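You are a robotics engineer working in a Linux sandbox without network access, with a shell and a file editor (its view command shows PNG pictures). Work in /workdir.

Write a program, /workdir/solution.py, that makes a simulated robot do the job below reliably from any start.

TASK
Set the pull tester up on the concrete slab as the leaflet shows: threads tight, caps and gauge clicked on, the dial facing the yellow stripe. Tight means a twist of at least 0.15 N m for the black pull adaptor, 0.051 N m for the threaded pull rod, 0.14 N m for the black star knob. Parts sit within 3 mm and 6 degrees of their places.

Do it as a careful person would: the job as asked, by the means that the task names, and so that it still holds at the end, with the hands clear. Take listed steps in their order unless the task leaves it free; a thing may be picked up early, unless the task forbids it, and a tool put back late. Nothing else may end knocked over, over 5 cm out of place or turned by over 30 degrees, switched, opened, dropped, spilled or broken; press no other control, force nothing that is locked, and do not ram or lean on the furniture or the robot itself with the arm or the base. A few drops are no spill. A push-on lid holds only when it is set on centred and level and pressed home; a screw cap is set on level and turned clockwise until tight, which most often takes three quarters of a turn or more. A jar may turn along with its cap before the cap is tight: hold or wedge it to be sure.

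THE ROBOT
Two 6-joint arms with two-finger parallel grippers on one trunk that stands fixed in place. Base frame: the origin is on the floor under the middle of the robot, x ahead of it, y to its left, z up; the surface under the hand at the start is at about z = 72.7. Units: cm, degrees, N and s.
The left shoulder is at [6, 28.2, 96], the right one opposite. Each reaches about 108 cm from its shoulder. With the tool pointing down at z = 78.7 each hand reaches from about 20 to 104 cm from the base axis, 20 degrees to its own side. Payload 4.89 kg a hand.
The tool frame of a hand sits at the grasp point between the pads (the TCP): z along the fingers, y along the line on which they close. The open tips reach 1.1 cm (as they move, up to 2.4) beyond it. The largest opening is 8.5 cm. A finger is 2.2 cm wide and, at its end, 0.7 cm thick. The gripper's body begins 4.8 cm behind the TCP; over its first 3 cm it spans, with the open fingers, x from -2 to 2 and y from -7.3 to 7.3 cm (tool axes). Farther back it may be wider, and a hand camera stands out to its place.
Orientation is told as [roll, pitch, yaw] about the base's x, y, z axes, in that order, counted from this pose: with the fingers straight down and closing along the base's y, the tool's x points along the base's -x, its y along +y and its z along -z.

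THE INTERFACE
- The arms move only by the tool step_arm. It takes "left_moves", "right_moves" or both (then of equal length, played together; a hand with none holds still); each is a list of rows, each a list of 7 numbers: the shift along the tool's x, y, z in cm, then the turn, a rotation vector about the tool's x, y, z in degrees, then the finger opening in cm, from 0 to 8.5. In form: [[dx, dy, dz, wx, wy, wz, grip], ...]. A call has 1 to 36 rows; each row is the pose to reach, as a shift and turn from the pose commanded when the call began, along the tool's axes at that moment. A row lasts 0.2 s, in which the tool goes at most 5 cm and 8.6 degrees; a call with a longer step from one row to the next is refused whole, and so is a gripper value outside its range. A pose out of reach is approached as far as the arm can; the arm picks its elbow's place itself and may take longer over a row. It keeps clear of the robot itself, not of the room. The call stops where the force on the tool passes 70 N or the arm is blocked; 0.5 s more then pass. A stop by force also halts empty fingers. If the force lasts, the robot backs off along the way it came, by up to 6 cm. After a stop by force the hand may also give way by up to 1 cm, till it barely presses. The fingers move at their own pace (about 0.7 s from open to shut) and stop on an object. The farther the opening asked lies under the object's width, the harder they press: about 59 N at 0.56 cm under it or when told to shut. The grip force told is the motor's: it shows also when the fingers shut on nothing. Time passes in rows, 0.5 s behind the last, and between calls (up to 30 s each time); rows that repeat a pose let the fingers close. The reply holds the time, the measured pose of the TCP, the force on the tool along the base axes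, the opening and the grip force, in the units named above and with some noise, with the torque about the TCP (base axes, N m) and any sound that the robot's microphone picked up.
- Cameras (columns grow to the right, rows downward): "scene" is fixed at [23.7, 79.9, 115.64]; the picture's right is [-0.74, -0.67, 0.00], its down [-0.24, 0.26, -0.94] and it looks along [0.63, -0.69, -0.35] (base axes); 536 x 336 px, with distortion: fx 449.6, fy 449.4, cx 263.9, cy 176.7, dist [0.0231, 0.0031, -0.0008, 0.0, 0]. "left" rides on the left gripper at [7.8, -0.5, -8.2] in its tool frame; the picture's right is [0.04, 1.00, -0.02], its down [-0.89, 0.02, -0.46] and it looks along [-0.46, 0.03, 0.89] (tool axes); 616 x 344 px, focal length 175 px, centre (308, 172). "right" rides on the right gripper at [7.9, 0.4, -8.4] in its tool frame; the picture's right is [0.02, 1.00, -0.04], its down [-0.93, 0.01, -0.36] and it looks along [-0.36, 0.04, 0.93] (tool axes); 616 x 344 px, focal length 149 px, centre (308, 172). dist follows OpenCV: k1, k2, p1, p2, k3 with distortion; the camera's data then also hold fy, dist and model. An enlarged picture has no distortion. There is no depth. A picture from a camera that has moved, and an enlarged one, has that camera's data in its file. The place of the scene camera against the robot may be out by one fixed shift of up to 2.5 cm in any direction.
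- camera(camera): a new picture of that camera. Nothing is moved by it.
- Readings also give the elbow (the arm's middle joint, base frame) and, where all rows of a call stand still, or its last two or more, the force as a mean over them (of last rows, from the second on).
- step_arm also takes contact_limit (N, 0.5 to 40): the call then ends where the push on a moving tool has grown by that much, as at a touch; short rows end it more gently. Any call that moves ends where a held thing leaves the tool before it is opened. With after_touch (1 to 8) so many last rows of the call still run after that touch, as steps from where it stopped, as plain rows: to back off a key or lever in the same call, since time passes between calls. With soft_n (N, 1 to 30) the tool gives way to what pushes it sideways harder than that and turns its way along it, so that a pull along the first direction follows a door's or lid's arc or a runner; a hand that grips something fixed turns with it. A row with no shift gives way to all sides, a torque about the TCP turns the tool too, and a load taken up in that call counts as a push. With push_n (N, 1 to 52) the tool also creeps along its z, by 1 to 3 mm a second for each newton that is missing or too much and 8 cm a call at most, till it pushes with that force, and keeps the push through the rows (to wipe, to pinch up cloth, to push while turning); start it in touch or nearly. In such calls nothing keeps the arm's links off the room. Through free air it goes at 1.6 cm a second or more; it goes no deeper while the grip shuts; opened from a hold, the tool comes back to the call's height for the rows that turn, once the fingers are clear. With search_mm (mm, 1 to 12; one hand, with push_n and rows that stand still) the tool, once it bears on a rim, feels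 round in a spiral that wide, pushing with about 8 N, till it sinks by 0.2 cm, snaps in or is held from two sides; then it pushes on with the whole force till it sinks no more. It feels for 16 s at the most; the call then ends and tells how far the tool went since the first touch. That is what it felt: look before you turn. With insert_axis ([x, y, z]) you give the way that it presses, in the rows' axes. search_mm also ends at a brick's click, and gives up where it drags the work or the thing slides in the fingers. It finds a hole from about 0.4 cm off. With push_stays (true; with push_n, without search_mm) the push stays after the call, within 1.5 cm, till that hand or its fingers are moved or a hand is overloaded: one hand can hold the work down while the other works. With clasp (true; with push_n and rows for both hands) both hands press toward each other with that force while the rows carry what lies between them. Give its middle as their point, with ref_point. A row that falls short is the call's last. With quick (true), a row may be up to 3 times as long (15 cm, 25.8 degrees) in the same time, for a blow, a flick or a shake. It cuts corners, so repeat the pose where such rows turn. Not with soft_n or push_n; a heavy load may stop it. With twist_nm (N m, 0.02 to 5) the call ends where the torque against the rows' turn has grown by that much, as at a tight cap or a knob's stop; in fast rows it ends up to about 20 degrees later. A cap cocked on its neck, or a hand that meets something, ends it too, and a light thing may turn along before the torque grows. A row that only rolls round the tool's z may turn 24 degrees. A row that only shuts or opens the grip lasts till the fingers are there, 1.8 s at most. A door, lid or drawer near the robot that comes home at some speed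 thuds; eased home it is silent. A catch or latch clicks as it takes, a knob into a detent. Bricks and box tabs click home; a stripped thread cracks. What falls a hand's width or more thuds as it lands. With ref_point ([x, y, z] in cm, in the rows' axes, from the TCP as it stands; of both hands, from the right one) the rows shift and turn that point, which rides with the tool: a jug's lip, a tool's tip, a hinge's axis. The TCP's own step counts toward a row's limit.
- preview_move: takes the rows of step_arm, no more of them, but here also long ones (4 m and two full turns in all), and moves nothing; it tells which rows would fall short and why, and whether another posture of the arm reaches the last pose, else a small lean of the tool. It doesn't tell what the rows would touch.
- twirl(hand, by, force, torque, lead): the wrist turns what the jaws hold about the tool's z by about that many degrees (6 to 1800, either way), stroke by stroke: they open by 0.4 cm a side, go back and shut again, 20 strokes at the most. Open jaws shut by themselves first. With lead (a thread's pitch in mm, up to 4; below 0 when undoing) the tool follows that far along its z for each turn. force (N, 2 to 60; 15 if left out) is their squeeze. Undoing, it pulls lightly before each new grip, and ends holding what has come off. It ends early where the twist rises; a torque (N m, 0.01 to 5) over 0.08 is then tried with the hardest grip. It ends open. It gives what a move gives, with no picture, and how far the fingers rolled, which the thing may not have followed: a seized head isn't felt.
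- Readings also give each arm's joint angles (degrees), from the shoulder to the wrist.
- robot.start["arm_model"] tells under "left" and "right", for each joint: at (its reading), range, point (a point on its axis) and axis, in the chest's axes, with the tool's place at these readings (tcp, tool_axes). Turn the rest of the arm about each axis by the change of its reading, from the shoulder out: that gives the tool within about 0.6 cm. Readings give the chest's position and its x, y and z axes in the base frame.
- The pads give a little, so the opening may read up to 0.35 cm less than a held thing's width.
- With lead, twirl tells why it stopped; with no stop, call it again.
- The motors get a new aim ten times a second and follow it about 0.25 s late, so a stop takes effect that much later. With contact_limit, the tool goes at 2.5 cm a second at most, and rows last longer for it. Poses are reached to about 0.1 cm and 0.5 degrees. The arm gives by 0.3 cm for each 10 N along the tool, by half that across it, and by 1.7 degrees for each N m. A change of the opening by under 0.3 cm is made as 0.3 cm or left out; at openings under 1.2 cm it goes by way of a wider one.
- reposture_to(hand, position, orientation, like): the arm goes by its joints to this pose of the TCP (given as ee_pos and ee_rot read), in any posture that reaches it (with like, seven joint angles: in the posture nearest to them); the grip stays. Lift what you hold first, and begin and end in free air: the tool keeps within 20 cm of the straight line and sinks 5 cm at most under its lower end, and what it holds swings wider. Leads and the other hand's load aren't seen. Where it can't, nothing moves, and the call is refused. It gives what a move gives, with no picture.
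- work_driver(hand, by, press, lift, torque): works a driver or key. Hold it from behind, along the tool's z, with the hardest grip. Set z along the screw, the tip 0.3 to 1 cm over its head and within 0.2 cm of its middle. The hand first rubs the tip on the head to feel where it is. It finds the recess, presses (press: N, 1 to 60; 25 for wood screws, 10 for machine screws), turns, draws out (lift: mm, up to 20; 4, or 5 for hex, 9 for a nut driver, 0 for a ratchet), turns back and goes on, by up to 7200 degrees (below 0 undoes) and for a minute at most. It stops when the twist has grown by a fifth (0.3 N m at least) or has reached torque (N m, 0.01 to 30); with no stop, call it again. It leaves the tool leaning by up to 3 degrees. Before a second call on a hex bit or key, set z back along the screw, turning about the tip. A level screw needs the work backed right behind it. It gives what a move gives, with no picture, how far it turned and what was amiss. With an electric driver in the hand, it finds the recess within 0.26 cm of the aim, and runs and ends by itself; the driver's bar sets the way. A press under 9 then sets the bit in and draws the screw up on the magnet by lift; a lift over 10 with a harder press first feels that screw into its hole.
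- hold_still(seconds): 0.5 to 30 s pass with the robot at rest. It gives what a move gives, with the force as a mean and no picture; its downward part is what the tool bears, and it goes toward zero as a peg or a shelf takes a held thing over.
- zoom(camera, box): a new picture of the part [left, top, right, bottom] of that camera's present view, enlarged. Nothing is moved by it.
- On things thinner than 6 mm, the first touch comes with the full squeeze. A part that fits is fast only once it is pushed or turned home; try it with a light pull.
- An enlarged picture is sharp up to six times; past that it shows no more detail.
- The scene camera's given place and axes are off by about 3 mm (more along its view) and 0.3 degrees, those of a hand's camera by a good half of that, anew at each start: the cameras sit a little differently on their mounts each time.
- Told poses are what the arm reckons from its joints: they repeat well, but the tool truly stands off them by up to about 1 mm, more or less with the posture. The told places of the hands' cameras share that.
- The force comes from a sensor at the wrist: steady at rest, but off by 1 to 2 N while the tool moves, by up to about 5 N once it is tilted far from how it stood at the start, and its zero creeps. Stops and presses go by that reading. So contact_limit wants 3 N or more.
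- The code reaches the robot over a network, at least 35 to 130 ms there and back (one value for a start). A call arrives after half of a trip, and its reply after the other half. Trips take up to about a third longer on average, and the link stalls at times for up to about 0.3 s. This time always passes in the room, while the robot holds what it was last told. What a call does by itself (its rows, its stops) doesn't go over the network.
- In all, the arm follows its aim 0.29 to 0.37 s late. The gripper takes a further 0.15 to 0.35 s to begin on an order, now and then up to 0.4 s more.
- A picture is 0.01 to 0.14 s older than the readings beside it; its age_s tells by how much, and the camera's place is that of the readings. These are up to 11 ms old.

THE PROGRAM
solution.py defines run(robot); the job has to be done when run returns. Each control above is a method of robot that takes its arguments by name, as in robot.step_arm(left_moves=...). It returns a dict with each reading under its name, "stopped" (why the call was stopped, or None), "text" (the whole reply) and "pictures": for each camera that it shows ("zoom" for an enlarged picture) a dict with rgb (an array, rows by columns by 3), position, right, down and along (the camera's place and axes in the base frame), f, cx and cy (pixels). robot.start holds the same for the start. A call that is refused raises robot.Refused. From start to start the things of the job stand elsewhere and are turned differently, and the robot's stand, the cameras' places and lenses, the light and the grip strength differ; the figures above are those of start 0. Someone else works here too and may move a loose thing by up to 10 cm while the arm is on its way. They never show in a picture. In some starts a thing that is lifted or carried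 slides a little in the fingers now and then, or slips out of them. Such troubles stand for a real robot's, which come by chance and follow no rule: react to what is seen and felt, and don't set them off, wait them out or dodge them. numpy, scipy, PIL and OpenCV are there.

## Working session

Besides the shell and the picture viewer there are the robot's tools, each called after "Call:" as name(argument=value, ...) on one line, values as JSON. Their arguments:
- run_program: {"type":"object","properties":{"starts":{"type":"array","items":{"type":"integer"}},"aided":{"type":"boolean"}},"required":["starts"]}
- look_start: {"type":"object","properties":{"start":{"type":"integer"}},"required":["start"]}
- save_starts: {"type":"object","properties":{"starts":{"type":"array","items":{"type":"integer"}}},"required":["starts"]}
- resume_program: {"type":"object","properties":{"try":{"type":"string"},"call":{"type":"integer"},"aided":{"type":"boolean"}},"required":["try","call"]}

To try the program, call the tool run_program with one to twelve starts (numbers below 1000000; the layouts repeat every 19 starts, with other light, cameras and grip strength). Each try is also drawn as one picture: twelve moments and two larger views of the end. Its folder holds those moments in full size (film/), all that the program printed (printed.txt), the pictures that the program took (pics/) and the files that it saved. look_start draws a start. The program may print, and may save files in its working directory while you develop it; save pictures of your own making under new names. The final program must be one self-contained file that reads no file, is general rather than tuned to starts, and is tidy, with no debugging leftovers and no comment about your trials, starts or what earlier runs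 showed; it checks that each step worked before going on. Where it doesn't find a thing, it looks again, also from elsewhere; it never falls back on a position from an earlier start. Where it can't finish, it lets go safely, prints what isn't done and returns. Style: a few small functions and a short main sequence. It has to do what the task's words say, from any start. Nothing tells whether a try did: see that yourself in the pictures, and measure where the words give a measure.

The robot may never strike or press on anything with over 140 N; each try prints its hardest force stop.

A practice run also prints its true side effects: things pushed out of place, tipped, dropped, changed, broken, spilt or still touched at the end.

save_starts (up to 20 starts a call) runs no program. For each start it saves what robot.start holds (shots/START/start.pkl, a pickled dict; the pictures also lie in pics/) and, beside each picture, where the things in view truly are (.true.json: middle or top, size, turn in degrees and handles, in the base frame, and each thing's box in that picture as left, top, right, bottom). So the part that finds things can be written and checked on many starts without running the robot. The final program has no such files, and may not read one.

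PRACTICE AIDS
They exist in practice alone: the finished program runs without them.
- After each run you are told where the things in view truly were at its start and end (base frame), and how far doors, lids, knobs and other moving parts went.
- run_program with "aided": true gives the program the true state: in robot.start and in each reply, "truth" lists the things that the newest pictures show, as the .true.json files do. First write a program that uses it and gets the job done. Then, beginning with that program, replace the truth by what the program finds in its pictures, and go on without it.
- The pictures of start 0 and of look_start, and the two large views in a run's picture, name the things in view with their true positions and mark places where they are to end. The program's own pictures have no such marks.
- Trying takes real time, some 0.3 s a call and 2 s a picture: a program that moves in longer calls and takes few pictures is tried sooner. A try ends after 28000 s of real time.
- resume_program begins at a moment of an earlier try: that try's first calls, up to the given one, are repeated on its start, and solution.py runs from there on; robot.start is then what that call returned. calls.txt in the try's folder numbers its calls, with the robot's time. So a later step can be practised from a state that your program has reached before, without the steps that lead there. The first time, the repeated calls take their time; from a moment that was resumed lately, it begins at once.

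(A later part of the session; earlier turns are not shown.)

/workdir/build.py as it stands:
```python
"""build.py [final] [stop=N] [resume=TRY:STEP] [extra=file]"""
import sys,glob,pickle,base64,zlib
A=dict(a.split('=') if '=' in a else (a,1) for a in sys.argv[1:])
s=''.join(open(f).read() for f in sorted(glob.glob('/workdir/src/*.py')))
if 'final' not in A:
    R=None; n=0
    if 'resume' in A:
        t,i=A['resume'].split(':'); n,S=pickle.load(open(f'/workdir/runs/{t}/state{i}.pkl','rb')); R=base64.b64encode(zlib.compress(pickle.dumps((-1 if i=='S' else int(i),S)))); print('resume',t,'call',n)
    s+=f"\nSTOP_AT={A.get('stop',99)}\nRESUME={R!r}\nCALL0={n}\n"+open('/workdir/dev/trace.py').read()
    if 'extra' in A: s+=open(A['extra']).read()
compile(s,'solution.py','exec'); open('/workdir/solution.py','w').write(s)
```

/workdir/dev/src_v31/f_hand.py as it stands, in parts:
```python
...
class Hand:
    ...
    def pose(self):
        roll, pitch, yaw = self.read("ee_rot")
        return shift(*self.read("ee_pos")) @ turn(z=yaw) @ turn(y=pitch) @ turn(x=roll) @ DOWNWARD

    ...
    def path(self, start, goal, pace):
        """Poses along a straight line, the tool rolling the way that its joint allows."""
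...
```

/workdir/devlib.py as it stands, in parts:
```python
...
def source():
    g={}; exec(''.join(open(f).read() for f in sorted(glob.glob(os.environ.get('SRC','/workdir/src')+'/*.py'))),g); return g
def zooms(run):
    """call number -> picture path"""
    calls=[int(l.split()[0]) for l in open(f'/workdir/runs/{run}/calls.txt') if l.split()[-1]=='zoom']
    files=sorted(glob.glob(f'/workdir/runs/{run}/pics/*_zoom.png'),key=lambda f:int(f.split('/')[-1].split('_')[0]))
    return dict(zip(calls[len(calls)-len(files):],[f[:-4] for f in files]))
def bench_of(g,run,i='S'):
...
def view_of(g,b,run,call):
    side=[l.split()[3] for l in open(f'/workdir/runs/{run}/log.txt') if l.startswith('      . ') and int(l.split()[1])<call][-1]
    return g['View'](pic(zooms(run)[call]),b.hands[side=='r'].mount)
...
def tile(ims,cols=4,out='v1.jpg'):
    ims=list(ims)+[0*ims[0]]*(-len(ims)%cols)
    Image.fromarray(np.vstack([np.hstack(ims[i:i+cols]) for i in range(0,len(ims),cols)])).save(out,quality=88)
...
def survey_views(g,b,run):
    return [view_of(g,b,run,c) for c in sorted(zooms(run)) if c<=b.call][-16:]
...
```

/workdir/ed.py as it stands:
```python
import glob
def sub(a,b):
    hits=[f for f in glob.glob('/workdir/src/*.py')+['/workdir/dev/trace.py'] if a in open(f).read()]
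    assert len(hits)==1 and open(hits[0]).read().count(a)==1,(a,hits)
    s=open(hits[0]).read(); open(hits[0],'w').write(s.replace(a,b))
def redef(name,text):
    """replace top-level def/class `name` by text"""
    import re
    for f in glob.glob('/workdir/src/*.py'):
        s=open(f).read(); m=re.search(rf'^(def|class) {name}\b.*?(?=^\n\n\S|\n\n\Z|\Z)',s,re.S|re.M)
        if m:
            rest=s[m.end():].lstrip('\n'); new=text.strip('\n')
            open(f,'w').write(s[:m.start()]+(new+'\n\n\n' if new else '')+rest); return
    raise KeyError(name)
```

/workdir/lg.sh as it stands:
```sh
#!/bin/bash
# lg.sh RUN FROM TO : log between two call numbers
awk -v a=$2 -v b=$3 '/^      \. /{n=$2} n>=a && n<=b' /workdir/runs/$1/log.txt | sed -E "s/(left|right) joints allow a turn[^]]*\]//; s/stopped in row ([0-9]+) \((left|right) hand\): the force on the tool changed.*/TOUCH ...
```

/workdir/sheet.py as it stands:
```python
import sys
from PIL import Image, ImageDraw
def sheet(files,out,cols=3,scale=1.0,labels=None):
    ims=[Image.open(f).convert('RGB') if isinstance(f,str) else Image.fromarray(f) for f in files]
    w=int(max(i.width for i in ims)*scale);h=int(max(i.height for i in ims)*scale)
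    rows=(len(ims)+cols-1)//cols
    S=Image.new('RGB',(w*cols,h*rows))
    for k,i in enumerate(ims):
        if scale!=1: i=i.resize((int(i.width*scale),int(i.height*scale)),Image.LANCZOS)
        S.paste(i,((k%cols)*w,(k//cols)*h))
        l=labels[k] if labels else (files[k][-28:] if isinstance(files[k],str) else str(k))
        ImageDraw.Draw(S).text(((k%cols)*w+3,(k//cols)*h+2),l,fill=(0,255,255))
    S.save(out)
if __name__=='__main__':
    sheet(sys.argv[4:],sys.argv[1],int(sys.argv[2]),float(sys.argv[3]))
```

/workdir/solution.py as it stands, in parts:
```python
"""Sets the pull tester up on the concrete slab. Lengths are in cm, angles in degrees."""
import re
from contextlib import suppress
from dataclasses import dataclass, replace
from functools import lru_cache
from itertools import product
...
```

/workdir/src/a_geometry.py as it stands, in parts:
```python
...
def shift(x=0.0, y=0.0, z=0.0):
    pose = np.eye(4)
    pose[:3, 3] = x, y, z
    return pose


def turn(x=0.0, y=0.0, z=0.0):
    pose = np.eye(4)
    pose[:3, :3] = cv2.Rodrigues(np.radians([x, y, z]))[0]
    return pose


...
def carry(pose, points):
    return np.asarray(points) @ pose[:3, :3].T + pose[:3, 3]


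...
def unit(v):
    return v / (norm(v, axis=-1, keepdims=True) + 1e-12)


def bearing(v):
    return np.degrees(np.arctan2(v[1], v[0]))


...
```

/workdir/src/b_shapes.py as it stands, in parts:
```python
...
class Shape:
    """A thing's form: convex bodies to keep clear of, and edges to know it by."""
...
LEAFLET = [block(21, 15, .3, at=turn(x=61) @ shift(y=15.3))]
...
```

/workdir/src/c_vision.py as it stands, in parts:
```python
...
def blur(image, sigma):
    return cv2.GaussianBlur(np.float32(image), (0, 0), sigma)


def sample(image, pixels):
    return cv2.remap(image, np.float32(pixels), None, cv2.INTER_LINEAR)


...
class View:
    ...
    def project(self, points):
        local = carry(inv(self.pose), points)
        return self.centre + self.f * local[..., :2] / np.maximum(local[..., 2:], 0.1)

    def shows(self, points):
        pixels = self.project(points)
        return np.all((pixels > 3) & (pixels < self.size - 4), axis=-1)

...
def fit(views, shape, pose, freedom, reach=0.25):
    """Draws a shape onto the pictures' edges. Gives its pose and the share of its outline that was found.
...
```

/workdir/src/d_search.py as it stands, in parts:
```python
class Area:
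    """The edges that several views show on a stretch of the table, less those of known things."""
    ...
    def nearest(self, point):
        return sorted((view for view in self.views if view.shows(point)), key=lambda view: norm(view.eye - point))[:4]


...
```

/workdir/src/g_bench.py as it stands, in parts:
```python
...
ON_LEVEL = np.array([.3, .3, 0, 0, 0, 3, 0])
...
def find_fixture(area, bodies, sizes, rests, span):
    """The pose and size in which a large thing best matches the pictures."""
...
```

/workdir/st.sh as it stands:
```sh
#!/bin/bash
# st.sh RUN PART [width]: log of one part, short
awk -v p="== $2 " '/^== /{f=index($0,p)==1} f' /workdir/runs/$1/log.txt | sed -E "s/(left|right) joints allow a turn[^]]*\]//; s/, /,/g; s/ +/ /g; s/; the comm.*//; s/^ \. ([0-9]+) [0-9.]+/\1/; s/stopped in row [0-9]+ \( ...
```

Call:
run_program(starts=[58,66,67,68,69,70,71,72,73,74])

```text
start 58: the program ran to its end; ended at 1400 s after 688 calls; force stops 0; side effects: none; picture: runs/032_start58/film.png
truly, at the start (base frame, cm): tester foot plate middle [40.7, 12.5, 73.2], turned -99.0 degrees; red tester bridge middle [52.5, 25.9, 73.7], turned -101.0 degrees; blue load cell middle [61.8, 11.7, 74.0], turned -161.0 degrees; tester leg middle [59.9, -27.7, 78.7], turned 24.0 degrees; bearing washer middle [52.6, -30.0, 74.5], turned -76.0 degrees; tester leg middle [61.2, -32.8, 78.7], turned -52.0 degrees; bearing washer middle [54.1, -36.0, 74.5], turned 94.0 degrees; brass ball cage middle [55.7, -42.0, 74.6], turned -60.0 degrees; black pull adaptor middle [79.3, -12.2, 74.2], turned 80.0 degrees; threaded pull rod middle [62.5, -37.9, 80.0], turned -76.0 degrees; black star knob middle [38.7, -46.0, 74.2], turned 154.0 degrees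; load gauge middle [46.7, -34.7, 74.6], turned 97.0 degrees; black leg cap middle [42.3, -7.6, 73.5], turned 17.0 degrees; black leg cap middle [75.8, -27.7, 73.5], turned 135.0 degrees; pull tester leaflet middle [78.1, 13.2, 85.1], turned -88.0 degrees; tester parts board middle [54.1, -38.0, 73.9], turned -76.0 degrees
truly, at the end (base frame, cm): tester foot plate middle [57.7, -8.4, 78.9], turned -62.0 degrees; red tester bridge middle [57.7, -8.3, 86.0], turned 118.0 degrees; blue load cell middle [55.5, -9.5, 87.9], turned -62.0 degrees; tester leg middle [54.7, -2.7, 83.0], turned 38.0 degrees; bearing washer middle [57.7, -8.4, 89.5], turned -62.0 degrees; tester leg middle [60.8, -14.1, 83.0], turned -63.0 degrees; bearing washer middle [57.7, -8.4, 90.5], turned 117.0 degrees; brass ball cage middle [57.7, -8.4, 90.0], turned -26.0 degrees; threaded pull rod middle [57.7, -8.4, 86.2], turned -143.0 degrees; black star knob middle [57.7, -8.4, 92.3], turned -31.0 degrees; load gauge middle [52.5, -11.2, 91.6], turned -62.0 degrees; black leg cap middle [60.8, -14.1, 87.4], turned -30.0 degrees; black leg cap middle [54.7, -2.7, 87.4], turned 117.0 degrees; tester parts board middle [54.1, -38.0, 73.9], turned -76.0 degrees

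start 66: the program ran to its end; ended at 1623 s after 727 calls; force stops 0; side effects: none; picture: runs/032_start66/film.png
truly, at the start (base frame, cm): tester foot plate middle [72.9, 29.4, 73.3], turned -111.0 degrees; red tester bridge middle [84.7, 33.9, 73.7], turned -98.0 degrees; blue load cell middle [96.3, 33.3, 74.1], turned 78.0 degrees; tester leg middle [88.2, -14.5, 79.4], turned 175.0 degrees; bearing washer middle [79.6, -15.2, 74.7], turned 110.0 degrees; tester leg middle [88.3, -20.5, 79.4], turned 176.0 degrees; bearing washer middle [79.7, -29.2, 74.7], turned 75.0 degrees; brass ball cage middle [79.6, -22.2, 74.8], turned -83.0 degrees; black pull adaptor middle [70.2, 3.4, 74.3], turned -1.0 degrees; threaded pull rod middle [88.3, -26.4, 80.9], turned 174.0 degrees; black star knob middle [93.6, -46.2, 74.3], turned -82.0 degrees; load gauge middle [98.0, -22.9, 73.8], turned 123.0 degrees; black leg cap middle [73.6, -43.3, 73.5], turned -10.0 degrees; black leg cap middle [67.9, -12.6, 74.5], turned -126.0 degrees; concrete test slab middle [84.2, 6.0, 76.7], turned -76.0 degrees; tester parts board middle [79.1, -24.3, 74.1], turned -89.0 degrees
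truly, at the end (base frame, cm): tester foot plate middle [84.0, 5.9, 79.7], turned 105.0 degrees; red tester bridge middle [84.1, 5.8, 87.8], turned 104.0 degrees; blue load cell middle [81.3, 5.1, 89.9], turned -76.0 degrees; tester leg middle [82.2, 12.9, 84.3], turned -163.0 degrees; bearing washer middle [84.0, 5.8, 91.7], turned 143.0 degrees; tester leg middle [85.8, -1.3, 84.3], turned -146.0 degrees; bearing washer middle [84.0, 5.8, 92.8], turned 103.0 degrees; brass ball cage middle [84.0, 5.8, 92.3], turned -44.0 degrees; black pull adaptor middle [84.0, 5.9, 80.8], turned -151.0 degrees; threaded pull rod middle [84.0, 5.9, 88.0], turned 113.0 degrees; black star knob middle [84.0, 5.9, 94.8], turned -157.0 degrees; load gauge middle [77.6, 4.2, 94.0], turned -75.0 degrees; black leg cap middle [85.8, -1.3, 89.3], turned 66.0 degrees; black leg cap middle [82.2, 12.9, 89.3], turned -127.0 degrees

start 67: the program ran to its end; ended at 1471 s after 675 calls; force stops 0; side effects: none; picture: runs/032_start67/film.png
truly, at the start (base frame, cm): tester foot plate middle [55.5, 40.2, 74.3], turned -90.0 degrees; red tester bridge middle [68.1, 53.4, 74.8], turned -108.0 degrees; blue load cell middle [79.9, 37.5, 75.1], turned -85.0 degrees; tester leg middle [84.3, -6.0, 80.2], turned 81.0 degrees; bearing washer middle [76.6, -13.9, 75.7], turned -86.0 degrees; tester leg middle [84.8, -11.7, 80.2], turned 87.0 degrees; bearing washer middle [77.2, -20.6, 75.7], turned -90.0 degrees; brass ball cage middle [76.1, -7.2, 75.7], turned 109.0 degrees; black pull adaptor middle [60.5, -35.8, 75.3], turned 41.0 degrees; threaded pull rod middle [85.2, -17.3, 81.6], turned -85.0 degrees; black star knob middle [57.1, -7.4, 75.3], turned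 131.0 degrees; load gauge middle [79.7, -32.7, 74.8], turned -44.0 degrees; black leg cap middle [56.9, -20.9, 74.5], turned 40.0 degrees; black leg cap middle [98.7, -19.3, 74.5], turned 44.0 degrees; concrete test slab middle [73.5, 15.4, 77.6], turned -73.0 degrees; tester parts board middle [76.3, -16.0, 75.1], turned -85.0 degrees
truly, at the end (base frame, cm): tester foot plate middle [73.3, 15.5, 80.5], turned 107.0 degrees; red tester bridge middle [73.4, 15.5, 88.2], turned 107.0 degrees; blue load cell middle [70.8, 14.7, 90.2], turned -73.0 degrees; tester leg middle [75.4, 8.8, 84.8], turned 124.0 degrees; bearing washer middle [73.4, 15.5, 91.9], turned -68.0 degrees; tester leg middle [71.3, 22.3, 84.8], turned 114.0 degrees; bearing washer middle [73.4, 15.5, 93.1], turned -65.0 degrees; brass ball cage middle [73.4, 15.5, 92.5], turned 130.0 degrees; black pull adaptor middle [73.3, 15.5, 81.6], turned 41.0 degrees; threaded pull rod middle [73.3, 15.5, 88.4], turned 137.0 degrees; black star knob middle [73.3, 15.5, 95.0], turned -98.0 degrees; load gauge middle [67.3, 13.6, 94.2], turned -73.0 degrees; black leg cap middle [71.3, 22.3, 89.7], turned -2.0 degrees; black leg cap middle [75.4, 8.8, 89.7], turned 84.0 degrees

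start 68: the program ran to its end; ended at 1544 s after 703 calls; force stops 0; side effects: none; picture: runs/032_start68/film.png
truly, at the start (base frame, cm): tester foot plate middle [28.9, 19.5, 73.2], turned -121.0 degrees; red tester bridge middle [47.8, 34.5, 73.6], turned -44.0 degrees; blue load cell middle [39.2, 48.9, 74.0], turned -106.0 degrees; tester leg middle [55.9, -19.1, 78.6], turned -125.0 degrees; bearing washer middle [48.3, -9.3, 74.5], turned -91.0 degrees; tester leg middle [55.9, -13.9, 78.6], turned -89.0 degrees; bearing washer middle [48.4, -21.5, 74.5], turned 79.0 degrees; brass ball cage middle [48.4, -15.4, 74.5], turned -89.0 degrees; black pull adaptor middle [56.3, 10.0, 74.2], turned 178.0 degrees; threaded pull rod middle [55.8, -8.7, 79.9], turned 151.0 degrees; black star knob middle [40.9, -15.3, 75.0], turned 9.0 degrees; load gauge middle [27.7, -28.9, 73.7], turned -179.0 degrees; black leg cap middle [71.6, 2.1, 73.5], turned 59.0 degrees; black leg cap middle [34.2, -36.6, 73.5], turned -135.0 degrees; concrete test slab middle [43.6, 9.5, 76.2], turned -99.0 degrees; pull tester leaflet middle [71.9, 32.7, 86.4], turned -91.0 degrees
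truly, at the end (base frame, cm): tester foot plate middle [43.6, 9.5, 78.9], turned -100.0 degrees; red tester bridge middle [43.5, 9.5, 85.9], turned -100.0 degrees; blue load cell middle [41.1, 9.9, 87.7], turned -100.0 degrees; tester leg middle [42.4, 3.2, 82.8], turned -100.0 degrees; bearing washer middle [43.5, 9.4, 89.3], turned -72.0 degrees; tester leg middle [44.7, 15.8, 82.8], turned -104.0 degrees; bearing washer middle [43.5, 9.4, 90.3], turned -1.0 degrees; brass ball cage middle [43.5, 9.5, 89.8], turned -162.0 degrees; black pull adaptor middle [43.5, 9.5, 79.8], turned -91.0 degrees; threaded pull rod middle [43.5, 9.5, 86.1], turned 91.0 degrees; black star knob middle [43.5, 9.5, 92.0], turned -132.0 degrees; load gauge middle [37.7, 10.4, 91.3], turned -100.0 degrees; black leg cap middle [42.4, 3.2, 87.2], turned 68.0 degrees; black leg cap middle [44.7, 15.8, 87.2], turned -117.0 degrees; concrete test slab middle [43.5, 9.5, 76.2], turned -99.0 degrees; tester parts board middle [47.9, -17.3, 73.9], turned -89.0 degrees

start 69: the program ran to its end; ended at 1413 s after 670 calls; force stops 0; side effects: none; picture: runs/032_start69/film.png
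truly, at the start (base frame, cm): tester foot plate middle [30.6, 23.1, 73.0], turned 85.0 degrees; red tester bridge middle [41.8, 30.6, 73.4], turned -91.0 degrees; blue load cell middle [60.4, 23.9, 73.8], turned 86.0 degrees; tester leg middle [50.8, -20.1, 79.0], turned -169.0 degrees; bearing washer middle [41.2, -26.1, 74.4], turned 80.0 degrees; tester leg middle [49.9, -25.9, 79.0], turned -106.0 degrees; bearing washer middle [40.1, -32.9, 74.4], turned -105.0 degrees; brass ball cage middle [42.3, -19.3, 74.4], turned -96.0 degrees; black pull adaptor middle [42.5, -47.2, 74.0], turned -26.0 degrees; threaded pull rod middle [48.9, -31.7, 80.5], turned 140.0 degrees; black star knob middle [31.0, 0.1, 74.0], turned -82.0 degrees; load gauge middle [34.5, -22.3, 74.4], turned -28.0 degrees; black leg cap middle [58.2, -7.3, 73.2], turned 172.0 degrees; black leg cap middle [23.5, -41.0, 73.2], turned 124.0 degrees; concrete test slab middle [46.2, 1.4, 76.4], turned -93.0 degrees; pull tester leaflet middle [79.1, 9.0, 85.3], turned -93.0 degrees
truly, at the end (base frame, cm): tester foot plate middle [46.2, 1.4, 79.3], turned 87.0 degrees; red tester bridge middle [46.3, 1.4, 87.2], turned 86.0 degrees; blue load cell middle [43.4, 1.5, 89.3], turned -93.0 degrees; tester leg middle [46.7, 8.6, 83.8], turned -153.0 degrees; bearing washer middle [46.3, 1.4, 91.0], turned 118.0 degrees; tester leg middle [45.8, -5.8, 83.8], turned -66.0 degrees; bearing washer middle [46.3, 1.4, 92.2], turned -70.0 degrees; brass ball cage middle [46.3, 1.4, 91.6], turned -80.0 degrees; black pull adaptor middle [46.2, 1.4, 80.4], turned -159.0 degrees; threaded pull rod middle [46.2, 1.4, 87.4], turned -83.0 degrees; black star knob middle [46.2, 1.4, 94.2], turned -87.0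 degrees; load gauge middle [39.6, 1.7, 93.4], turned -92.0 degrees; black leg cap middle [45.8, -5.8, 88.7], turned 38.0 degrees; black leg cap middle [46.7, 8.6, 88.7], turned 172.0 degrees; tester parts board middle [40.4, -28.1, 73.8], turned -99.0 degrees

start 70: the program ran to its end; ended at 1672 s after 807 calls; force stops 0; side effects: none; picture: runs/032_start70/film.png
truly, at the start (base frame, cm): tester foot plate middle [60.6, 31.2, 74.3], turned 110.0 degrees; red tester bridge middle [74.1, 32.7, 74.8], turned -47.0 degrees; blue load cell middle [89.8, 47.3, 75.1], turned 170.0 degrees; tester leg middle [78.1, -18.1, 80.4], turned 45.0 degrees; bearing washer middle [69.4, -13.0, 75.7], turned -83.0 degrees; tester leg middle [78.3, -23.9, 80.4], turned 157.0 degrees; bearing washer middle [69.6, -19.9, 75.7], turned 97.0 degrees; brass ball cage middle [69.8, -26.9, 75.8], turned 92.0 degrees; black pull adaptor middle [101.6, -26.6, 75.3], turned -149.0 degrees; threaded pull rod middle [77.9, -12.2, 81.8], turned 178.0 degrees; black star knob middle [75.1, -41.0, 75.3], turned -12.0 degrees; load gauge middle [90.8, 0.7, 74.8], turned 142.0 degrees; black leg cap middle [93.2, -16.5, 74.5], turned -85.0 degrees; black leg cap middle [59.0, -13.6, 75.5], turned -133.0 degrees; tester parts board middle [69.1, -22.1, 75.1], turned -88.0 degrees; concrete test slab middle [76.3, 7.1, 77.7], turned -92.0 degrees
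truly, at the end (base frame, cm): tester foot plate middle [76.2, 7.2, 80.7], turned 87.0 degrees; red tester bridge middle [76.2, 7.2, 88.6], turned -92.0 degrees; blue load cell middle [73.4, 7.3, 90.7], turned -92.0 degrees; tester leg middle [76.5, 14.4, 85.2], turned 46.0 degrees; bearing washer middle [76.3, 7.1, 92.5], turned -76.0 degrees; tester leg middle [75.9, 0.0, 85.2], turned -162.0 degrees; bearing washer middle [76.2, 7.2, 93.6], turned 117.0 degrees; brass ball cage middle [76.3, 7.1, 93.0], turned 132.0 degrees; black pull adaptor middle [76.2, 7.1, 81.8], turned -112.0 degrees; threaded pull rod middle [76.2, 7.1, 88.8], turned 122.0 degrees; black star knob middle [76.2, 7.1, 95.6], turned 57.0 degrees; load gauge middle [69.6, 7.4, 94.8], turned -93.0 degrees; black leg cap middle [75.9, 0.0, 90.1], turned -51.0 degrees; black leg cap middle [76.5, 14.4, 90.1], turned -146.0 degrees

start 71: the program ran to its end; ended at 1559 s after 703 calls; force stops 0; side effects: none; picture: runs/032_start71/film.png
truly, at the start (base frame, cm): tester foot plate middle [52.2, 34.5, 74.3], turned 32.0 degrees; red tester bridge middle [46.0, -1.8, 74.8], turned 103.0 degrees; blue load cell middle [60.7, 18.7, 75.2], turned 179.0 degrees; tester leg middle [65.1, -39.0, 80.3], turned -124.0 degrees; bearing washer middle [56.0, -36.8, 75.7], turned -79.0 degrees; tester leg middle [63.9, -33.4, 80.3], turned -86.0 degrees; bearing washer middle [57.5, -43.4, 75.7], turned 83.0 degrees; brass ball cage middle [54.6, -30.1, 75.8], turned 85.0 degrees; black pull adaptor middle [40.0, -44.0, 75.4], turned -91.0 degrees; threaded pull rod middle [62.6, -27.8, 81.7], turned 7.0 degrees; black star knob middle [62.3, -58.7, 75.4], turned 39.0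 degrees; load gauge middle [79.3, -37.3, 74.9], turned -164.0 degrees; black leg cap middle [41.7, -25.6, 74.6], turned -17.0 degrees; black leg cap middle [55.2, -48.3, 75.5], turned 76.0 degrees; tester parts board middle [56.0, -38.9, 75.1], turned -77.0 degrees; concrete test slab middle [62.0, -9.0, 77.7], turned -92.0 degrees
truly, at the end (base frame, cm): tester foot plate middle [62.0, -9.0, 80.6], turned -92.0 degrees; red tester bridge middle [62.0, -9.0, 88.4], turned 88.0 degrees; blue load cell middle [59.3, -8.9, 90.4], turned -92.0 degrees; tester leg middle [61.7, -16.1, 85.0], turned -71.0 degrees; bearing washer middle [62.0, -9.0, 93.3], turned -64.0 degrees; tester leg middle [62.2, -1.9, 85.0], turned -19.0 degrees; bearing washer middle [62.0, -9.0, 92.2], turned 116.0 degrees; brass ball cage middle [62.0, -9.1, 92.7], turned 85.0 degrees; black pull adaptor middle [61.9, -9.0, 81.7], turned 46.0 degrees; threaded pull rod middle [61.9, -9.0, 88.6], turned -132.0 degrees; black star knob middle [61.9, -9.0, 95.2], turned 155.0 degrees; load gauge middle [55.5, -8.8, 94.5], turned -92.0 degrees; black leg cap middle [62.2, -1.9, 89.9], turned 61.0 degrees; black leg cap middle [61.7, -16.1, 89.9], turned 115.0 degrees; tester parts board middle [56.0, -38.9, 75.1], turned -77.0 degrees

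start 72: the program ran to its end; ended at 1377 s after 649 calls; force stops 0; side effects: none; picture: runs/032_start72/film.png
truly, at the start (base frame, cm): tester foot plate middle [80.3, 24.6, 73.8], turned 85.0 degrees; red tester bridge middle [66.9, 22.2, 74.2], turned -107.0 degrees; blue load cell middle [56.6, 27.7, 74.6], turned -32.0 degrees; tester leg middle [78.3, -22.0, 79.7], turned -16.0 degrees; bearing washer middle [69.8, -28.9, 75.2], turned -85.0 degrees; tester leg middle [77.8, -33.4, 79.7], turned 174.0 degrees; bearing washer middle [69.4, -35.6, 75.2], turned 105.0 degrees; brass ball cage middle [70.0, -22.2, 75.2], turned -90.0 degrees; black pull adaptor middle [89.7, -18.9, 74.8], turned 141.0 degrees; threaded pull rod middle [78.1, -27.7, 81.1], turned 48.0 degrees; black star knob middle [85.0, -41.5, 74.8], turned 177.0 degrees; load gauge middle [77.8, -50.1, 74.3], turned -74.0 degrees; black leg cap middle [72.7, -40.4, 75.0], turned 38.0 degrees; black leg cap middle [62.2, -52.3, 74.0], turned -52.0 degrees; concrete test slab middle [75.1, -3.5, 77.1], turned -93.0 degrees; tester parts board middle [69.1, -30.9, 74.5], turned -93.0 degrees
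truly, at the end (base frame, cm): tester foot plate middle [75.1, -3.5, 80.0], turned -93.0 degrees; red tester bridge middle [75.1, -3.6, 87.7], turned -94.0 degrees; blue load cell middle [72.3, -3.4, 89.7], turned -94.0 degrees; tester leg middle [75.5, 3.5, 84.3], turned 21.0 degrees; bearing washer middle [75.0, -3.5, 92.6], turned -55.0 degrees; tester leg middle [74.7, -10.5, 84.3], turned -143.0 degrees; bearing washer middle [75.1, -3.5, 91.4], turned 121.0 degrees; brass ball cage middle [75.0, -3.5, 92.0], turned -115.0 degrees; black pull adaptor middle [75.1, -3.5, 81.1], turned 97.0 degrees; threaded pull rod middle [75.1, -3.5, 87.9], turned -117.0 degrees; black star knob middle [75.1, -3.5, 94.5], turned -110.0 degrees; load gauge middle [68.6, -3.2, 93.7], turned -93.0 degrees; black leg cap middle [75.5, 3.5, 89.2], turned 87.0 degrees; black leg cap middle [74.7, -10.5, 89.2], turned 15.0 degrees

start 73: the program ran to its end; ended at 1580 s after 697 calls; force stops 0; side effects: none; picture: runs/032_start73/film.png
truly, at the start (base frame, cm): tester foot plate middle [49.2, 28.7, 74.5], turned -81.0 degrees; red tester bridge middle [70.4, 37.6, 75.0], turned 77.0 degrees; blue load cell middle [45.2, 45.1, 75.3], turned 171.0 degrees; tester leg middle [72.8, -20.2, 80.1], turned -88.0 degrees; bearing washer middle [64.9, -20.9, 75.9], turned 80.0 degrees; tester leg middle [72.9, -25.6, 80.1], turned -87.0 degrees; bearing washer middle [65.3, -33.7, 75.9], turned 97.0 degrees; brass ball cage middle [65.1, -27.3, 75.9], turned -88.0 degrees; black pull adaptor middle [54.2, -9.1, 75.5], turned 21.0 degrees; threaded pull rod middle [73.1, -31.0, 81.5], turned -88.0 degrees; black star knob middle [48.3, -36.2, 75.5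], turned -19.0 degrees; load gauge middle [84.9, -16.4, 75.0], turned -127.0 degrees; black leg cap middle [47.3, -8.4, 74.8], turned -71.0 degrees; black leg cap middle [50.0, -16.0, 74.8], turned 179.0 degrees; tester parts board middle [64.7, -29.3, 75.3], turned -88.0 degrees; concrete test slab middle [66.0, 10.1, 77.7], turned -65.0 degrees
truly, at the end (base frame, cm): tester foot plate middle [66.0, 10.2, 80.4], turned -66.0 degrees; red tester bridge middle [66.0, 10.2, 87.8], turned -66.0 degrees; blue load cell middle [63.7, 9.2, 89.7], turned -66.0 degrees; tester leg middle [63.3, 16.3, 84.6], turned -150.0 degrees; bearing washer middle [66.1, 10.1, 91.3], turned 100.0 degrees; tester leg middle [68.7, 4.1, 84.6], turned -16.0 degrees; bearing washer middle [66.1, 10.1, 92.4], turned 129.0 degrees; brass ball cage middle [66.1, 10.1, 91.8], turned -80.0 degrees; black pull adaptor middle [66.1, 10.1, 81.5], turned -152.0 degrees; threaded pull rod middle [66.1, 10.1, 88.0], turned -155.0 degrees; black star knob middle [66.1, 10.1, 94.2], turned 169.0 degrees; load gauge middle [60.5, 7.8, 93.5], turned -65.0 degrees; black leg cap middle [63.3, 16.3, 89.2], turned -56.0 degrees; black leg cap middle [68.7, 4.1, 89.2], turned -120.0 degrees

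start 74: the program ran to its end; ended at 1463 s after 677 calls; force stops 0; side effects: none; picture: runs/032_start74/film.png
truly, at the start (base frame, cm): tester foot plate middle [36.8, 22.7, 72.8], turned 85.0 degrees; red tester bridge middle [52.7, 31.3, 73.3], turned -108.0 degrees; blue load cell middle [63.5, 38.3, 73.6], turned 56.0 degrees; tester leg middle [62.6, -15.3, 78.1], turned 51.0 degrees; bearing washer middle [56.0, -9.6, 74.1], turned -81.0 degrees; tester leg middle [61.8, -20.4, 78.1], turned 39.0 degrees; bearing washer middle [55.0, -15.5, 74.1], turned -79.0 degrees; brass ball cage middle [54.1, -21.5, 74.1], turned 72.0 degrees; black pull adaptor middle [45.0, 16.4, 73.8], turned -18.0 degrees; threaded pull rod middle [63.4, -10.3, 79.4], turned -175.0 degrees; black star knob middle [47.3, -40.9, 73.8], turned 51.0 degrees; load gauge middle [59.1, -35.8, 73.3], turned 87.0 degrees; black leg cap middle [37.8, -11.2, 73.1], turned -95.0 degrees; black leg cap middle [41.7, 6.9, 73.1], turned 63.0 degrees; tester parts board middle [54.3, -17.3, 73.5], turned -99.0 degrees; concrete test slab middle [62.4, 11.3, 75.8], turned -132.0 degrees
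truly, at the end (base frame, cm): tester foot plate middle [62.3, 11.3, 78.4], turned -133.0 degrees; red tester bridge middle [62.3, 11.3, 85.3], turned -133.0 degrees; blue load cell middle [60.6, 12.9, 87.1], turned -133.0 degrees; tester leg middle [58.0, 6.6, 82.3], turned 70.0 degrees; bearing washer middle [62.4, 11.3, 89.7], turned -75.0 degrees; tester leg middle [66.6, 15.9, 82.3], turned 10.0 degrees; bearing washer middle [62.4, 11.3, 88.7], turned -58.0 degrees; brass ball cage middle [62.4, 11.3, 89.2], turned 110.0 degrees; black pull adaptor middle [62.4, 11.3, 79.4], turned 73.0 degrees; threaded pull rod middle [62.4, 11.3, 85.5], turned 40.0 degrees; black star knob middle [62.4, 11.3, 91.4], turned 157.0 degrees; load gauge middle [58.2, 15.2, 90.7], turned -132.0 degrees; black leg cap middle [58.0, 6.6, 86.7], turned -94.0 degrees; black leg cap middle [66.6, 15.9, 86.7], turned 94.0 degrees; tester parts board middle [54.3, -17.3, 73.5], turned -99.0 degrees
```

View /workdir/runs/032_start74/film.png

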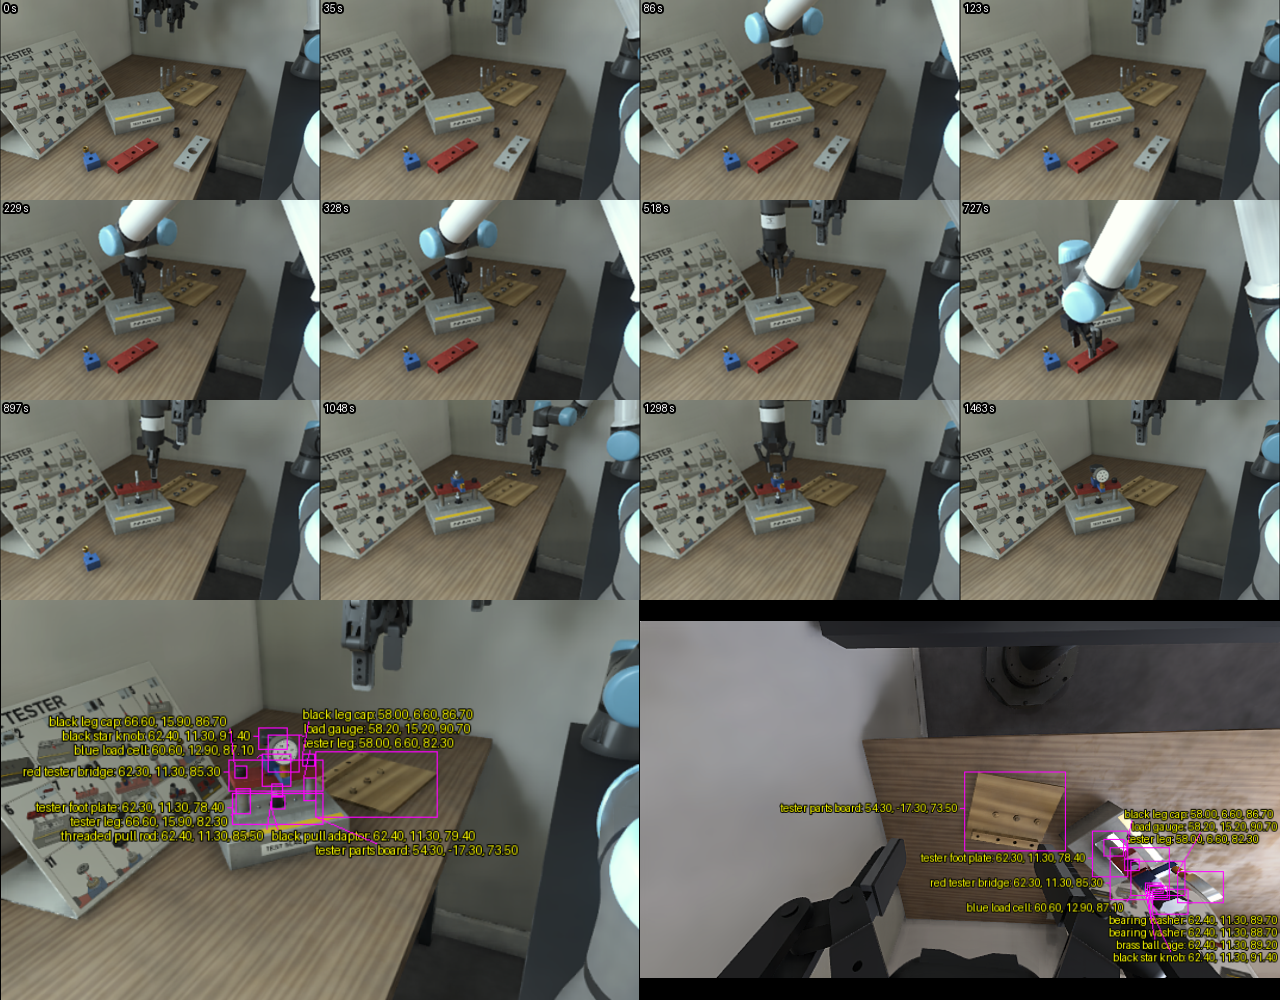

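```bash
cd /workdir && ./lg.sh 032_start74 119 127 160; echo; ./lg.sh 032_start69 335 339 160; cat > t47.py <<'E'
from devlib import *
g=source(); globals().update({k:v for k,v in g.items() if k[0]!='_'})
ims=[]; names=[]
for d in sorted(glob.glob('runs/03[12]_*')):
    run=d[5:]
    if not os.path.exists(d+'/stateS.pkl'): continue
    b=bench_of(g,run); c=carry(b.leaflet.pose,b.leaflet.shape.bodies[0][0]); u,v=np.meshgrid(np.linspace(0,1,560),np.linspace(0,1,400))
    G=c[1]+u[...,None]*(c[0]-c[1])+v[...,None]*(c[2]-c[1]); n=unit(np.cross(c[0]-c[1],c[2]-c[1]))
    V=[view_of(g,b,run,k) for k in sorted(zooms(run)) if k<=b.call]; V=V[:12]+V[-16:]
    W=np.array([w.shows(G)*abs(unit(w.eye-G)@n) for w in V]); S=np.array([sample(w.rgb,w.project(G)) for w in V])
    im=np.take_along_axis(S,W.argmax(0)[None,...,None],0)[0]*(W.max(0)>0)[...,None]; ims.append(np.uint8(im)); names.append(run)
def hp(im): x=np.log(im.mean(-1)+10); return blur(x,4)-blur(x,25)
M=[ndimage.minimum_filter(i.sum(-1)>0,31) for i in ims]; H=np.array([np.where(m,hp(i),np.nan) for i,m in zip(ims,M)]); med=np.nanmedian(H,0)
C=[np.corrcoef(h[m],med[m])[0,1] for h,m in zip(H,M)]; print([(n[9:],round(float(c),2),round(float(m.mean()),2)) for n,c,m in zip(names,C,M)])
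o=np.argsort(C); tile([ims[k] for k in (o[0],o[1],o[2],o[-1])],2); print([names[k] for k in (o[0],o[1],o[2],o[-1])])
E
python3 t47.py 2>&1 | grep -v Warn
```

```text
119 183.7 l  [36.71,22.72,76.92] [-0.2,0.0,-95.2] F [0.2,0.1,-0.1] T 0.0 g 6.61 0.2 
120 186.1 l {'contact_limit': 6} [36.72,22.72,74.46] [-0.2,0.1,-95.2] F [-0.3,0.2,0.4] T 0.0 g 6.61 0.0 
121 188.3 l  [36.73,22.72,74.48] [-0.2,0.0,-95.2] F [-11.2,3.6,27.2] T -0.12 g 5.02 91.8 
123 190.1 l  [36.73,22.73,76.87] [-0.1,0.0,-95.7] F [-0.1,-0.5,-3.1] T -0.01 g 5.02 92.2 
124 191.5 l  [36.72,22.75,83.5] [0.1,0.0,-95.7] F [0.3,0.3,-2.1] T -0.01 g 5.02 92.3 
125 196.0 l  [62.31,11.28,83.63] [-0.2,0.2,47.7] F [0.4,0.2,-2.3] T -0.01 g 5.02 91.8 
  sight_load [126 t=196 cpu=0.8] foot plate q [0.63 0.82 0.82] SLID [0.02 0.04 0.03] [ 0.01 -0.09  0.04] 
127 198.2 l  [62.3,11.3,82.1] [-0.2,0.2,47.6] F [0.3,-0.1,-2.1] T 0.01 g 5.02 92.4 

335 715.4 l  [41.97,34.28,78.02] [0.0,0.1,88.8] F [-0.4,0.1,0.2] T 0.02 g 7.33 0.0 
336 718.2 l {'contact_limit': 6} [41.93,34.25,74.38] [0.0,0.1,88.8] F [-0.2,0.4,0.8] T 0.03 g 7.33 0.0 
337 720.0 l  [41.92,34.25,74.38] [-0.1,0.1,88.7] F [-5.3,-2.7,19.7] T 0.13 g 5.72 38.7 
339 722.1 l  [41.88,34.22,77.99] [-0.1,-0.3,88.7] F [-0.2,0.1,-5.2] T 0.01 g 5.72 38.4 
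  M=[ndimage.minimum_filter(i.sum(-1)>0,31) for i in ims]; H=np.array([np.where(m,hp(i),np.nan) for i,m in zip(ims,M)]); med=np.nanmedian(H,0)
[('44', 0.89, 0.86), ('57', 0.93, 0.92), ('59', 0.88, 0.7), ('60', 0.86, 0.71), ('61', 0.85, 0.71), ('62', 0.87, 0.79), ('63', 0.95, 0.86), ('64', 0.77, 0.95), ('65', 0.84, 0.66), ('58', 0.13, 0.95), ('66', 0.86, 0.83), ('67', 0.84, 0.85), ('68', 0.94, 0.84), ('69', 0.88, 0.79), ('70', 0.83, 0.65), ('71', 0.91, 0.86), ('72', 0.89, 0.78), ('73', 0.89, 0.8), ('74', 0.95, 0.87)]
['032_start58', '031_start64', '032_start70', '031_start63']
```

View /workdir/v1.jpg

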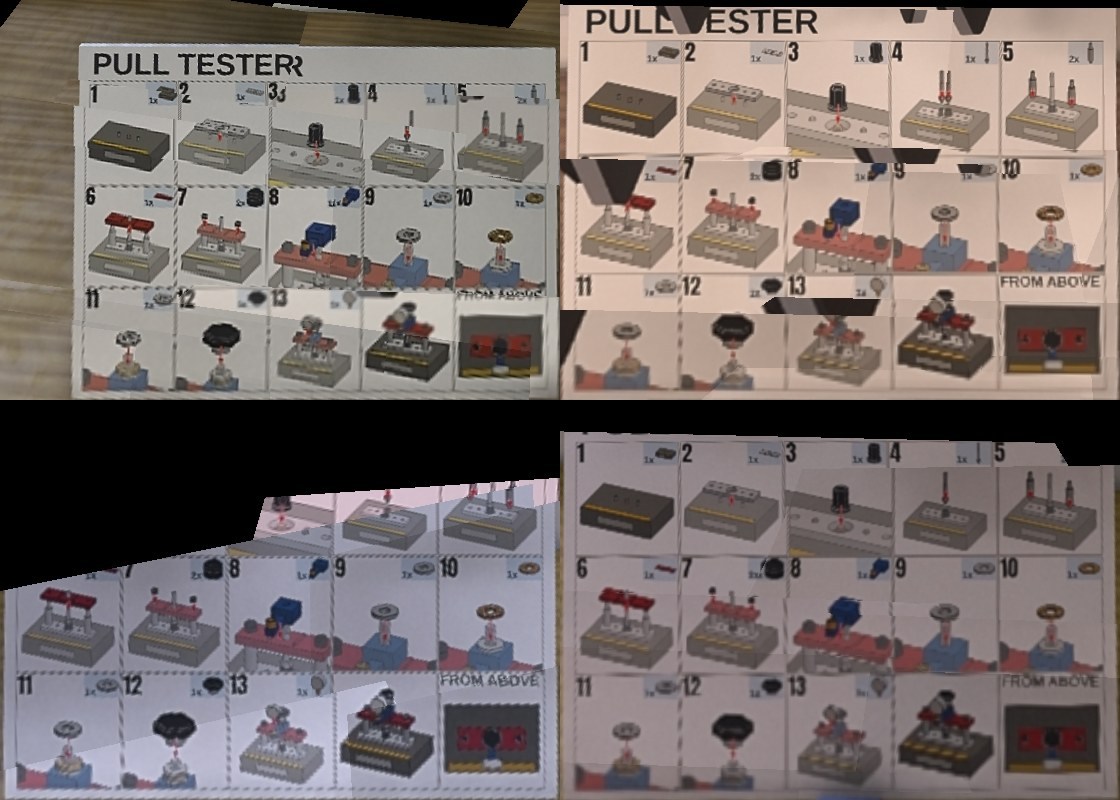

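```bash
cd /workdir && for d in runs/03[12]_*; do echo -n "${d##*start}: $(grep measure_slab $d/log.txt | tail -1 | sed -E 's/.*size ([0-9.]{5}).*/\1/') $(grep find_fixture $d/log.txt | tail -1 | sed -E 's/.*size//'); "; done; echo; cat > t48.py <<'E'
from devlib import *
g=source(); globals().update({k:v for k,v in g.items() if k[0]!='_'})
run='032_start58'; b=bench_of(g,run); V=survey_views(g,b,run); centre=np.r_[b.slab.pose[:2,3],b.table]
area=Area(V,centre+(26,15,0),(20,44),per_cm=3)
for size in np.arange(.906,1.09,.024):
    try: P,s=find_fixture(area,LEAFLET,[size],[shift(z=b.table)@turn(z=-118)],56); print(round(size,3),P[:3,3],bearing(P[:3,0]).round(1),round(s,3),fit(area.nearest(P[:3,3]),Shape(LEAFLET,s),P,ON_LEVEL/100)[1].round(2))
    except Trouble as e: print(size,'none')
E
python3 t48.py
```

```text
44: 1.070  0.974 q 0.85; 57: 1.019  0.971 q 0.87; 58: 0.950  0.939 q 0.60; 59: 1.072  0.934 q 0.94; 60: 0.934  1.051 q 0.89; 61: 1.045  1.077 q 0.93; 62: 0.927  1.072 q 0.92; 63: 1.066  0.968 q 0.84; 64: 1.006  1.009 q 0.85; 65: 0.969  1.046 q 0.89; 58: 0.947  1.071 q 0.73; 66: 1.075  1.015 q 0.88; 67: 1.030  1.071 q 0.86; 68: 0.938  1.038 q 0.81; 69: 1.058  0.987 q 0.92; 70: 1.065  0.998 q 0.86; 71: 1.044  1.023 q 0.95; 72: 1.036  0.973 q 0.91; 73: 0.977  1.010 q 0.79; 74: 0.927  1.029 q 0.88; 
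0.906 [68.827 12.463 72.471] -87.1 0.918 0.53
0.93 [69.587 13.117 72.409] -88.5 0.947 0.56
0.954 [69.524 13.12  72.791] -88.4 0.943 0.59
0.978 [69.059 13.677 72.852] -88.3 0.962 0.65
1.002 [69.108 11.69  72.644] -88.4 1.002 0.59
1.026 [69.023 14.945 72.655] -88.2 1.025 0.71
1.05 [69.006 15.503 72.613] -88.2 1.052 0.73
1.074 [68.997 15.912 72.682] -88.2 1.071 0.73
```

```bash
cd /workdir && grep -l "END EXC" runs/02[5-9]*/log.txt runs/03*/log.txt; for r in 032_start73 032_start66; do ./st.sh $r 12 110 | tail -27 | head -24 | sed -E 's/F \[[^]]*\]//' ; echo; done
```

```text
620 r [66.05,10.19,95.85] [-0.2,0.0,112.6]  T -0.03 g 6.09 0.1 
621 r [66.07,10.21,95.86] [-0.1,0.0,112.6]  T -0.03 g 4.68 16.7 
622 r tw0.14 [66.12,10.09,95.79] [-0.2,0.1,-51.4]  T -0.12 g 4.68 16.7 STOP
623 r [66.12,10.09,95.79] [-0.3,0.1,-50.9]  T -0.02 g 5.27 0.1 
624 r [66.13,10.09,95.81] [-0.3,0.1,-50.9]  T -0.03 g 4.68 42.7 
625 r tw0.33 [66.12,10.07,95.81] [-0.2,0.1,-60.7]  T 0.11 g 4.68 43.9 
626 r tw0.19 [66.11,10.07,95.81] [-0.2,0.1,-70.5]  T 0.12 g 4.68 43.5 
627 r tw0.18 [66.1,10.06,95.8] [-0.2,0.2,-80.7]  T 0.15 g 4.68 43.8 
628 r tw0.15 [66.09,10.06,95.8] [-0.2,0.2,-90.3]  T 0.18 g 4.68 42.9 
629 r tw0.12 [66.08,10.06,95.8] [-0.2,0.2,-100.3]  T 0.18 g 4.68 43.2 
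 tighten [629] False [0.02 0.04 0.18]
630 r [66.1,10.08,95.8] [-0.2,0.2,-100.8]  T -0.03 g 6.11 0.0 
631 r [66.09,10.07,95.8] [-0.1,0.3,79.0]  T -0.01 g 6.11 0.1 
632 r [66.0,10.15,95.81] [-0.1,0.3,78.8]  T -0.02 g 6.11 0.2 
633 r [66.07,10.2,95.81] [0.0,0.3,78.8]  T -0.01 g 4.68 16.5 
634 r tw0.14 [66.07,10.19,95.81] [0.0,0.3,78.4]  T -0.21 g 4.68 16.2 STOP
635 r [66.07,10.19,95.81] [0.0,0.3,78.6]  T -0.02 g 5.27 0.1 
636 r [66.07,10.19,95.83] [0.0,0.3,78.6]  T -0.02 g 4.68 43.3 
637 r tw0.32 [66.08,10.19,95.82] [0.0,0.3,69.2]  T 0.24 g 4.68 43.6 
638 r tw0.08 [66.09,10.18,95.82] [0.0,0.2,59.4]  T 0.28 g 4.68 43.9 
639 r tw0.08 [66.1,10.18,95.82] [0.1,0.3,49.4]  T 0.29 g 4.68 43.3 
640 r tw0.08 [66.11,10.17,95.82] [0.1,0.3,48.3]  T 0.0 g 4.68 43.6 STOP
 tighten [640] True [0.04 0.02 0. ]
641 r [66.1,10.17,95.82] [0.1,0.3,48.3]  T -0.02 g 6.36 0.0 

618 l [83.98,5.72,97.35] [-0.2,0.4,-126.8]  T 0.0 g 6.7 0.0 
619 l [83.98,5.81,97.34] [-0.4,0.5,53.4]  T 0.0 g 6.7 0.0 
620 l [83.99,5.79,97.34] [0.1,0.4,53.4]  T 0.0 g 6.7 0.0 
621 l [83.98,5.81,97.34] [0.1,0.4,53.4]  T -0.01 g 5.15 22.4 
622 l tw0.14 [84.01,5.89,97.29] [0.0,0.5,-91.4]  T -0.06 g 5.15 21.7 STOP
623 l [84.01,5.89,97.28] [0.0,0.5,-91.4]  T 0.02 g 5.8 0.0 
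624 l [84.01,5.89,97.3] [0.0,0.5,-91.4]  T 0.02 g 5.11 74.8 
625 l tw0.32 [84.02,5.91,97.3] [0.0,0.4,-101.2]  T 0.12 g 5.11 75.8 
626 l tw0.22 [84.03,5.91,97.3] [0.0,0.4,-111.0]  T 0.15 g 5.15 75.0 
627 l tw0.19 [84.04,5.9,97.3] [0.0,0.4,-121.1]  T 0.2 g 5.15 75.4 
628 l tw0.14 [84.04,5.9,97.29] [0.0,0.4,-130.9]  T 0.21 g 5.15 74.8 
629 l tw0.13 [84.05,5.89,97.29] [0.0,0.5,-141.0]  T 0.27 g 5.15 75.3 
630 l tw0.08 [84.06,5.88,97.29] [0.0,0.4,-150.8]  T 0.29 g 5.11 74.8 
 tighten [630] False [0.04 0.09 0.29]
631 l [84.06,5.88,97.3] [0.0,0.5,-151.4]  T 0.0 g 6.62 0.0 
632 l [84.03,5.87,97.26] [0.3,0.4,88.5]  T 0.0 g 6.62 0.1 
633 l [83.99,5.84,97.33] [-0.1,0.1,88.4]  T 0.03 g 6.62 0.0 
634 l [84.0,5.85,97.34] [-0.1,0.1,88.4]  T 0.04 g 5.15 13.8 
635 l tw0.14 [84.0,5.85,97.34] [-0.1,0.1,87.9]  T -0.24 g 5.15 14.2 STOP
636 l [84.0,5.85,97.34] [-0.1,0.1,88.5]  T -0.01 g 5.8 0.0 
637 l [83.97,5.86,97.34] [-0.1,0.1,88.5]  T -0.01 g 5.15 74.4 
638 l tw0.32 [83.97,5.86,97.34] [-0.1,0.1,82.3]  T -0.11 g 5.15 74.5 STOP
 tighten [638] True [ 0.03 0.06 -0.11]
639 l [83.97,5.86,97.33] [-0.1,0.1,82.5]  T -0.02 g 6.73 0.0 
```

```bash
cd /workdir && python3 - <<'E'
from ed import *
sub('"""Sets the pull tester up on the concrete slab. Lengths are in cm, angles in degrees."""','''"""Sets the pull tester up on the concrete slab. Lengths are in cm, angles in degrees.

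The things are found by matching their shapes to the pictures of the hands' cameras. In the leaflet's order each part
is then taken to its seat, screwed or pressed down if it has to be, and looked at before the next one follows.
"""''')
E
python3 build.py final && rm -rf dev/src_v33 && cp -r src dev/src_v33 && cp solution.py dev/final_v33.py && wc -l solution.py && grep -n -i -w "open\|truth\|pickle\|DEV\|print\|trial\|trials" solution.py | cut -c1-140
```

```text
1528 solution.py
355:        trials = [moved(x + step) for step in np.eye(8, 7, -1) * 0.01]
357:            placed = np.array([carry(trial, outline) for trial in trials])
902:    trials = [[about(pivot, turn(z=yaw)) @ pose for yaw in range(0, 360, 3)]]
904:        trials = [yellowest(views, Shape(shape.bodies[brass]), trials[0])[:5]]
906:        trials += [[shift(*along * mm / 10) @ about(middle, turn(z=yaw)) @ pose for mm in range(-15, 16)]
908:    starts = [pose] + [best_pose(views, shape.outline(pose, pivot + 99 * UP), poses) for poses in trials]
1138:    """A plan that sets a part down so that it can be taken to its seat, or at least in the open and more upright."""
1320:    """Lowers open fingers around a seated part, leaning only where the reach asks for it. Gives the hand."""
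1495:            print(f"The {part.name}: {trouble}.")
1506:            print(f"Looking about: {trouble}.")
1520:        print("The pull tester is set up.")
1522:        print(f"Giving up, since {trouble}. Not in place: {', '.join(name for name, *_ in SEATS[done:])}.")
```

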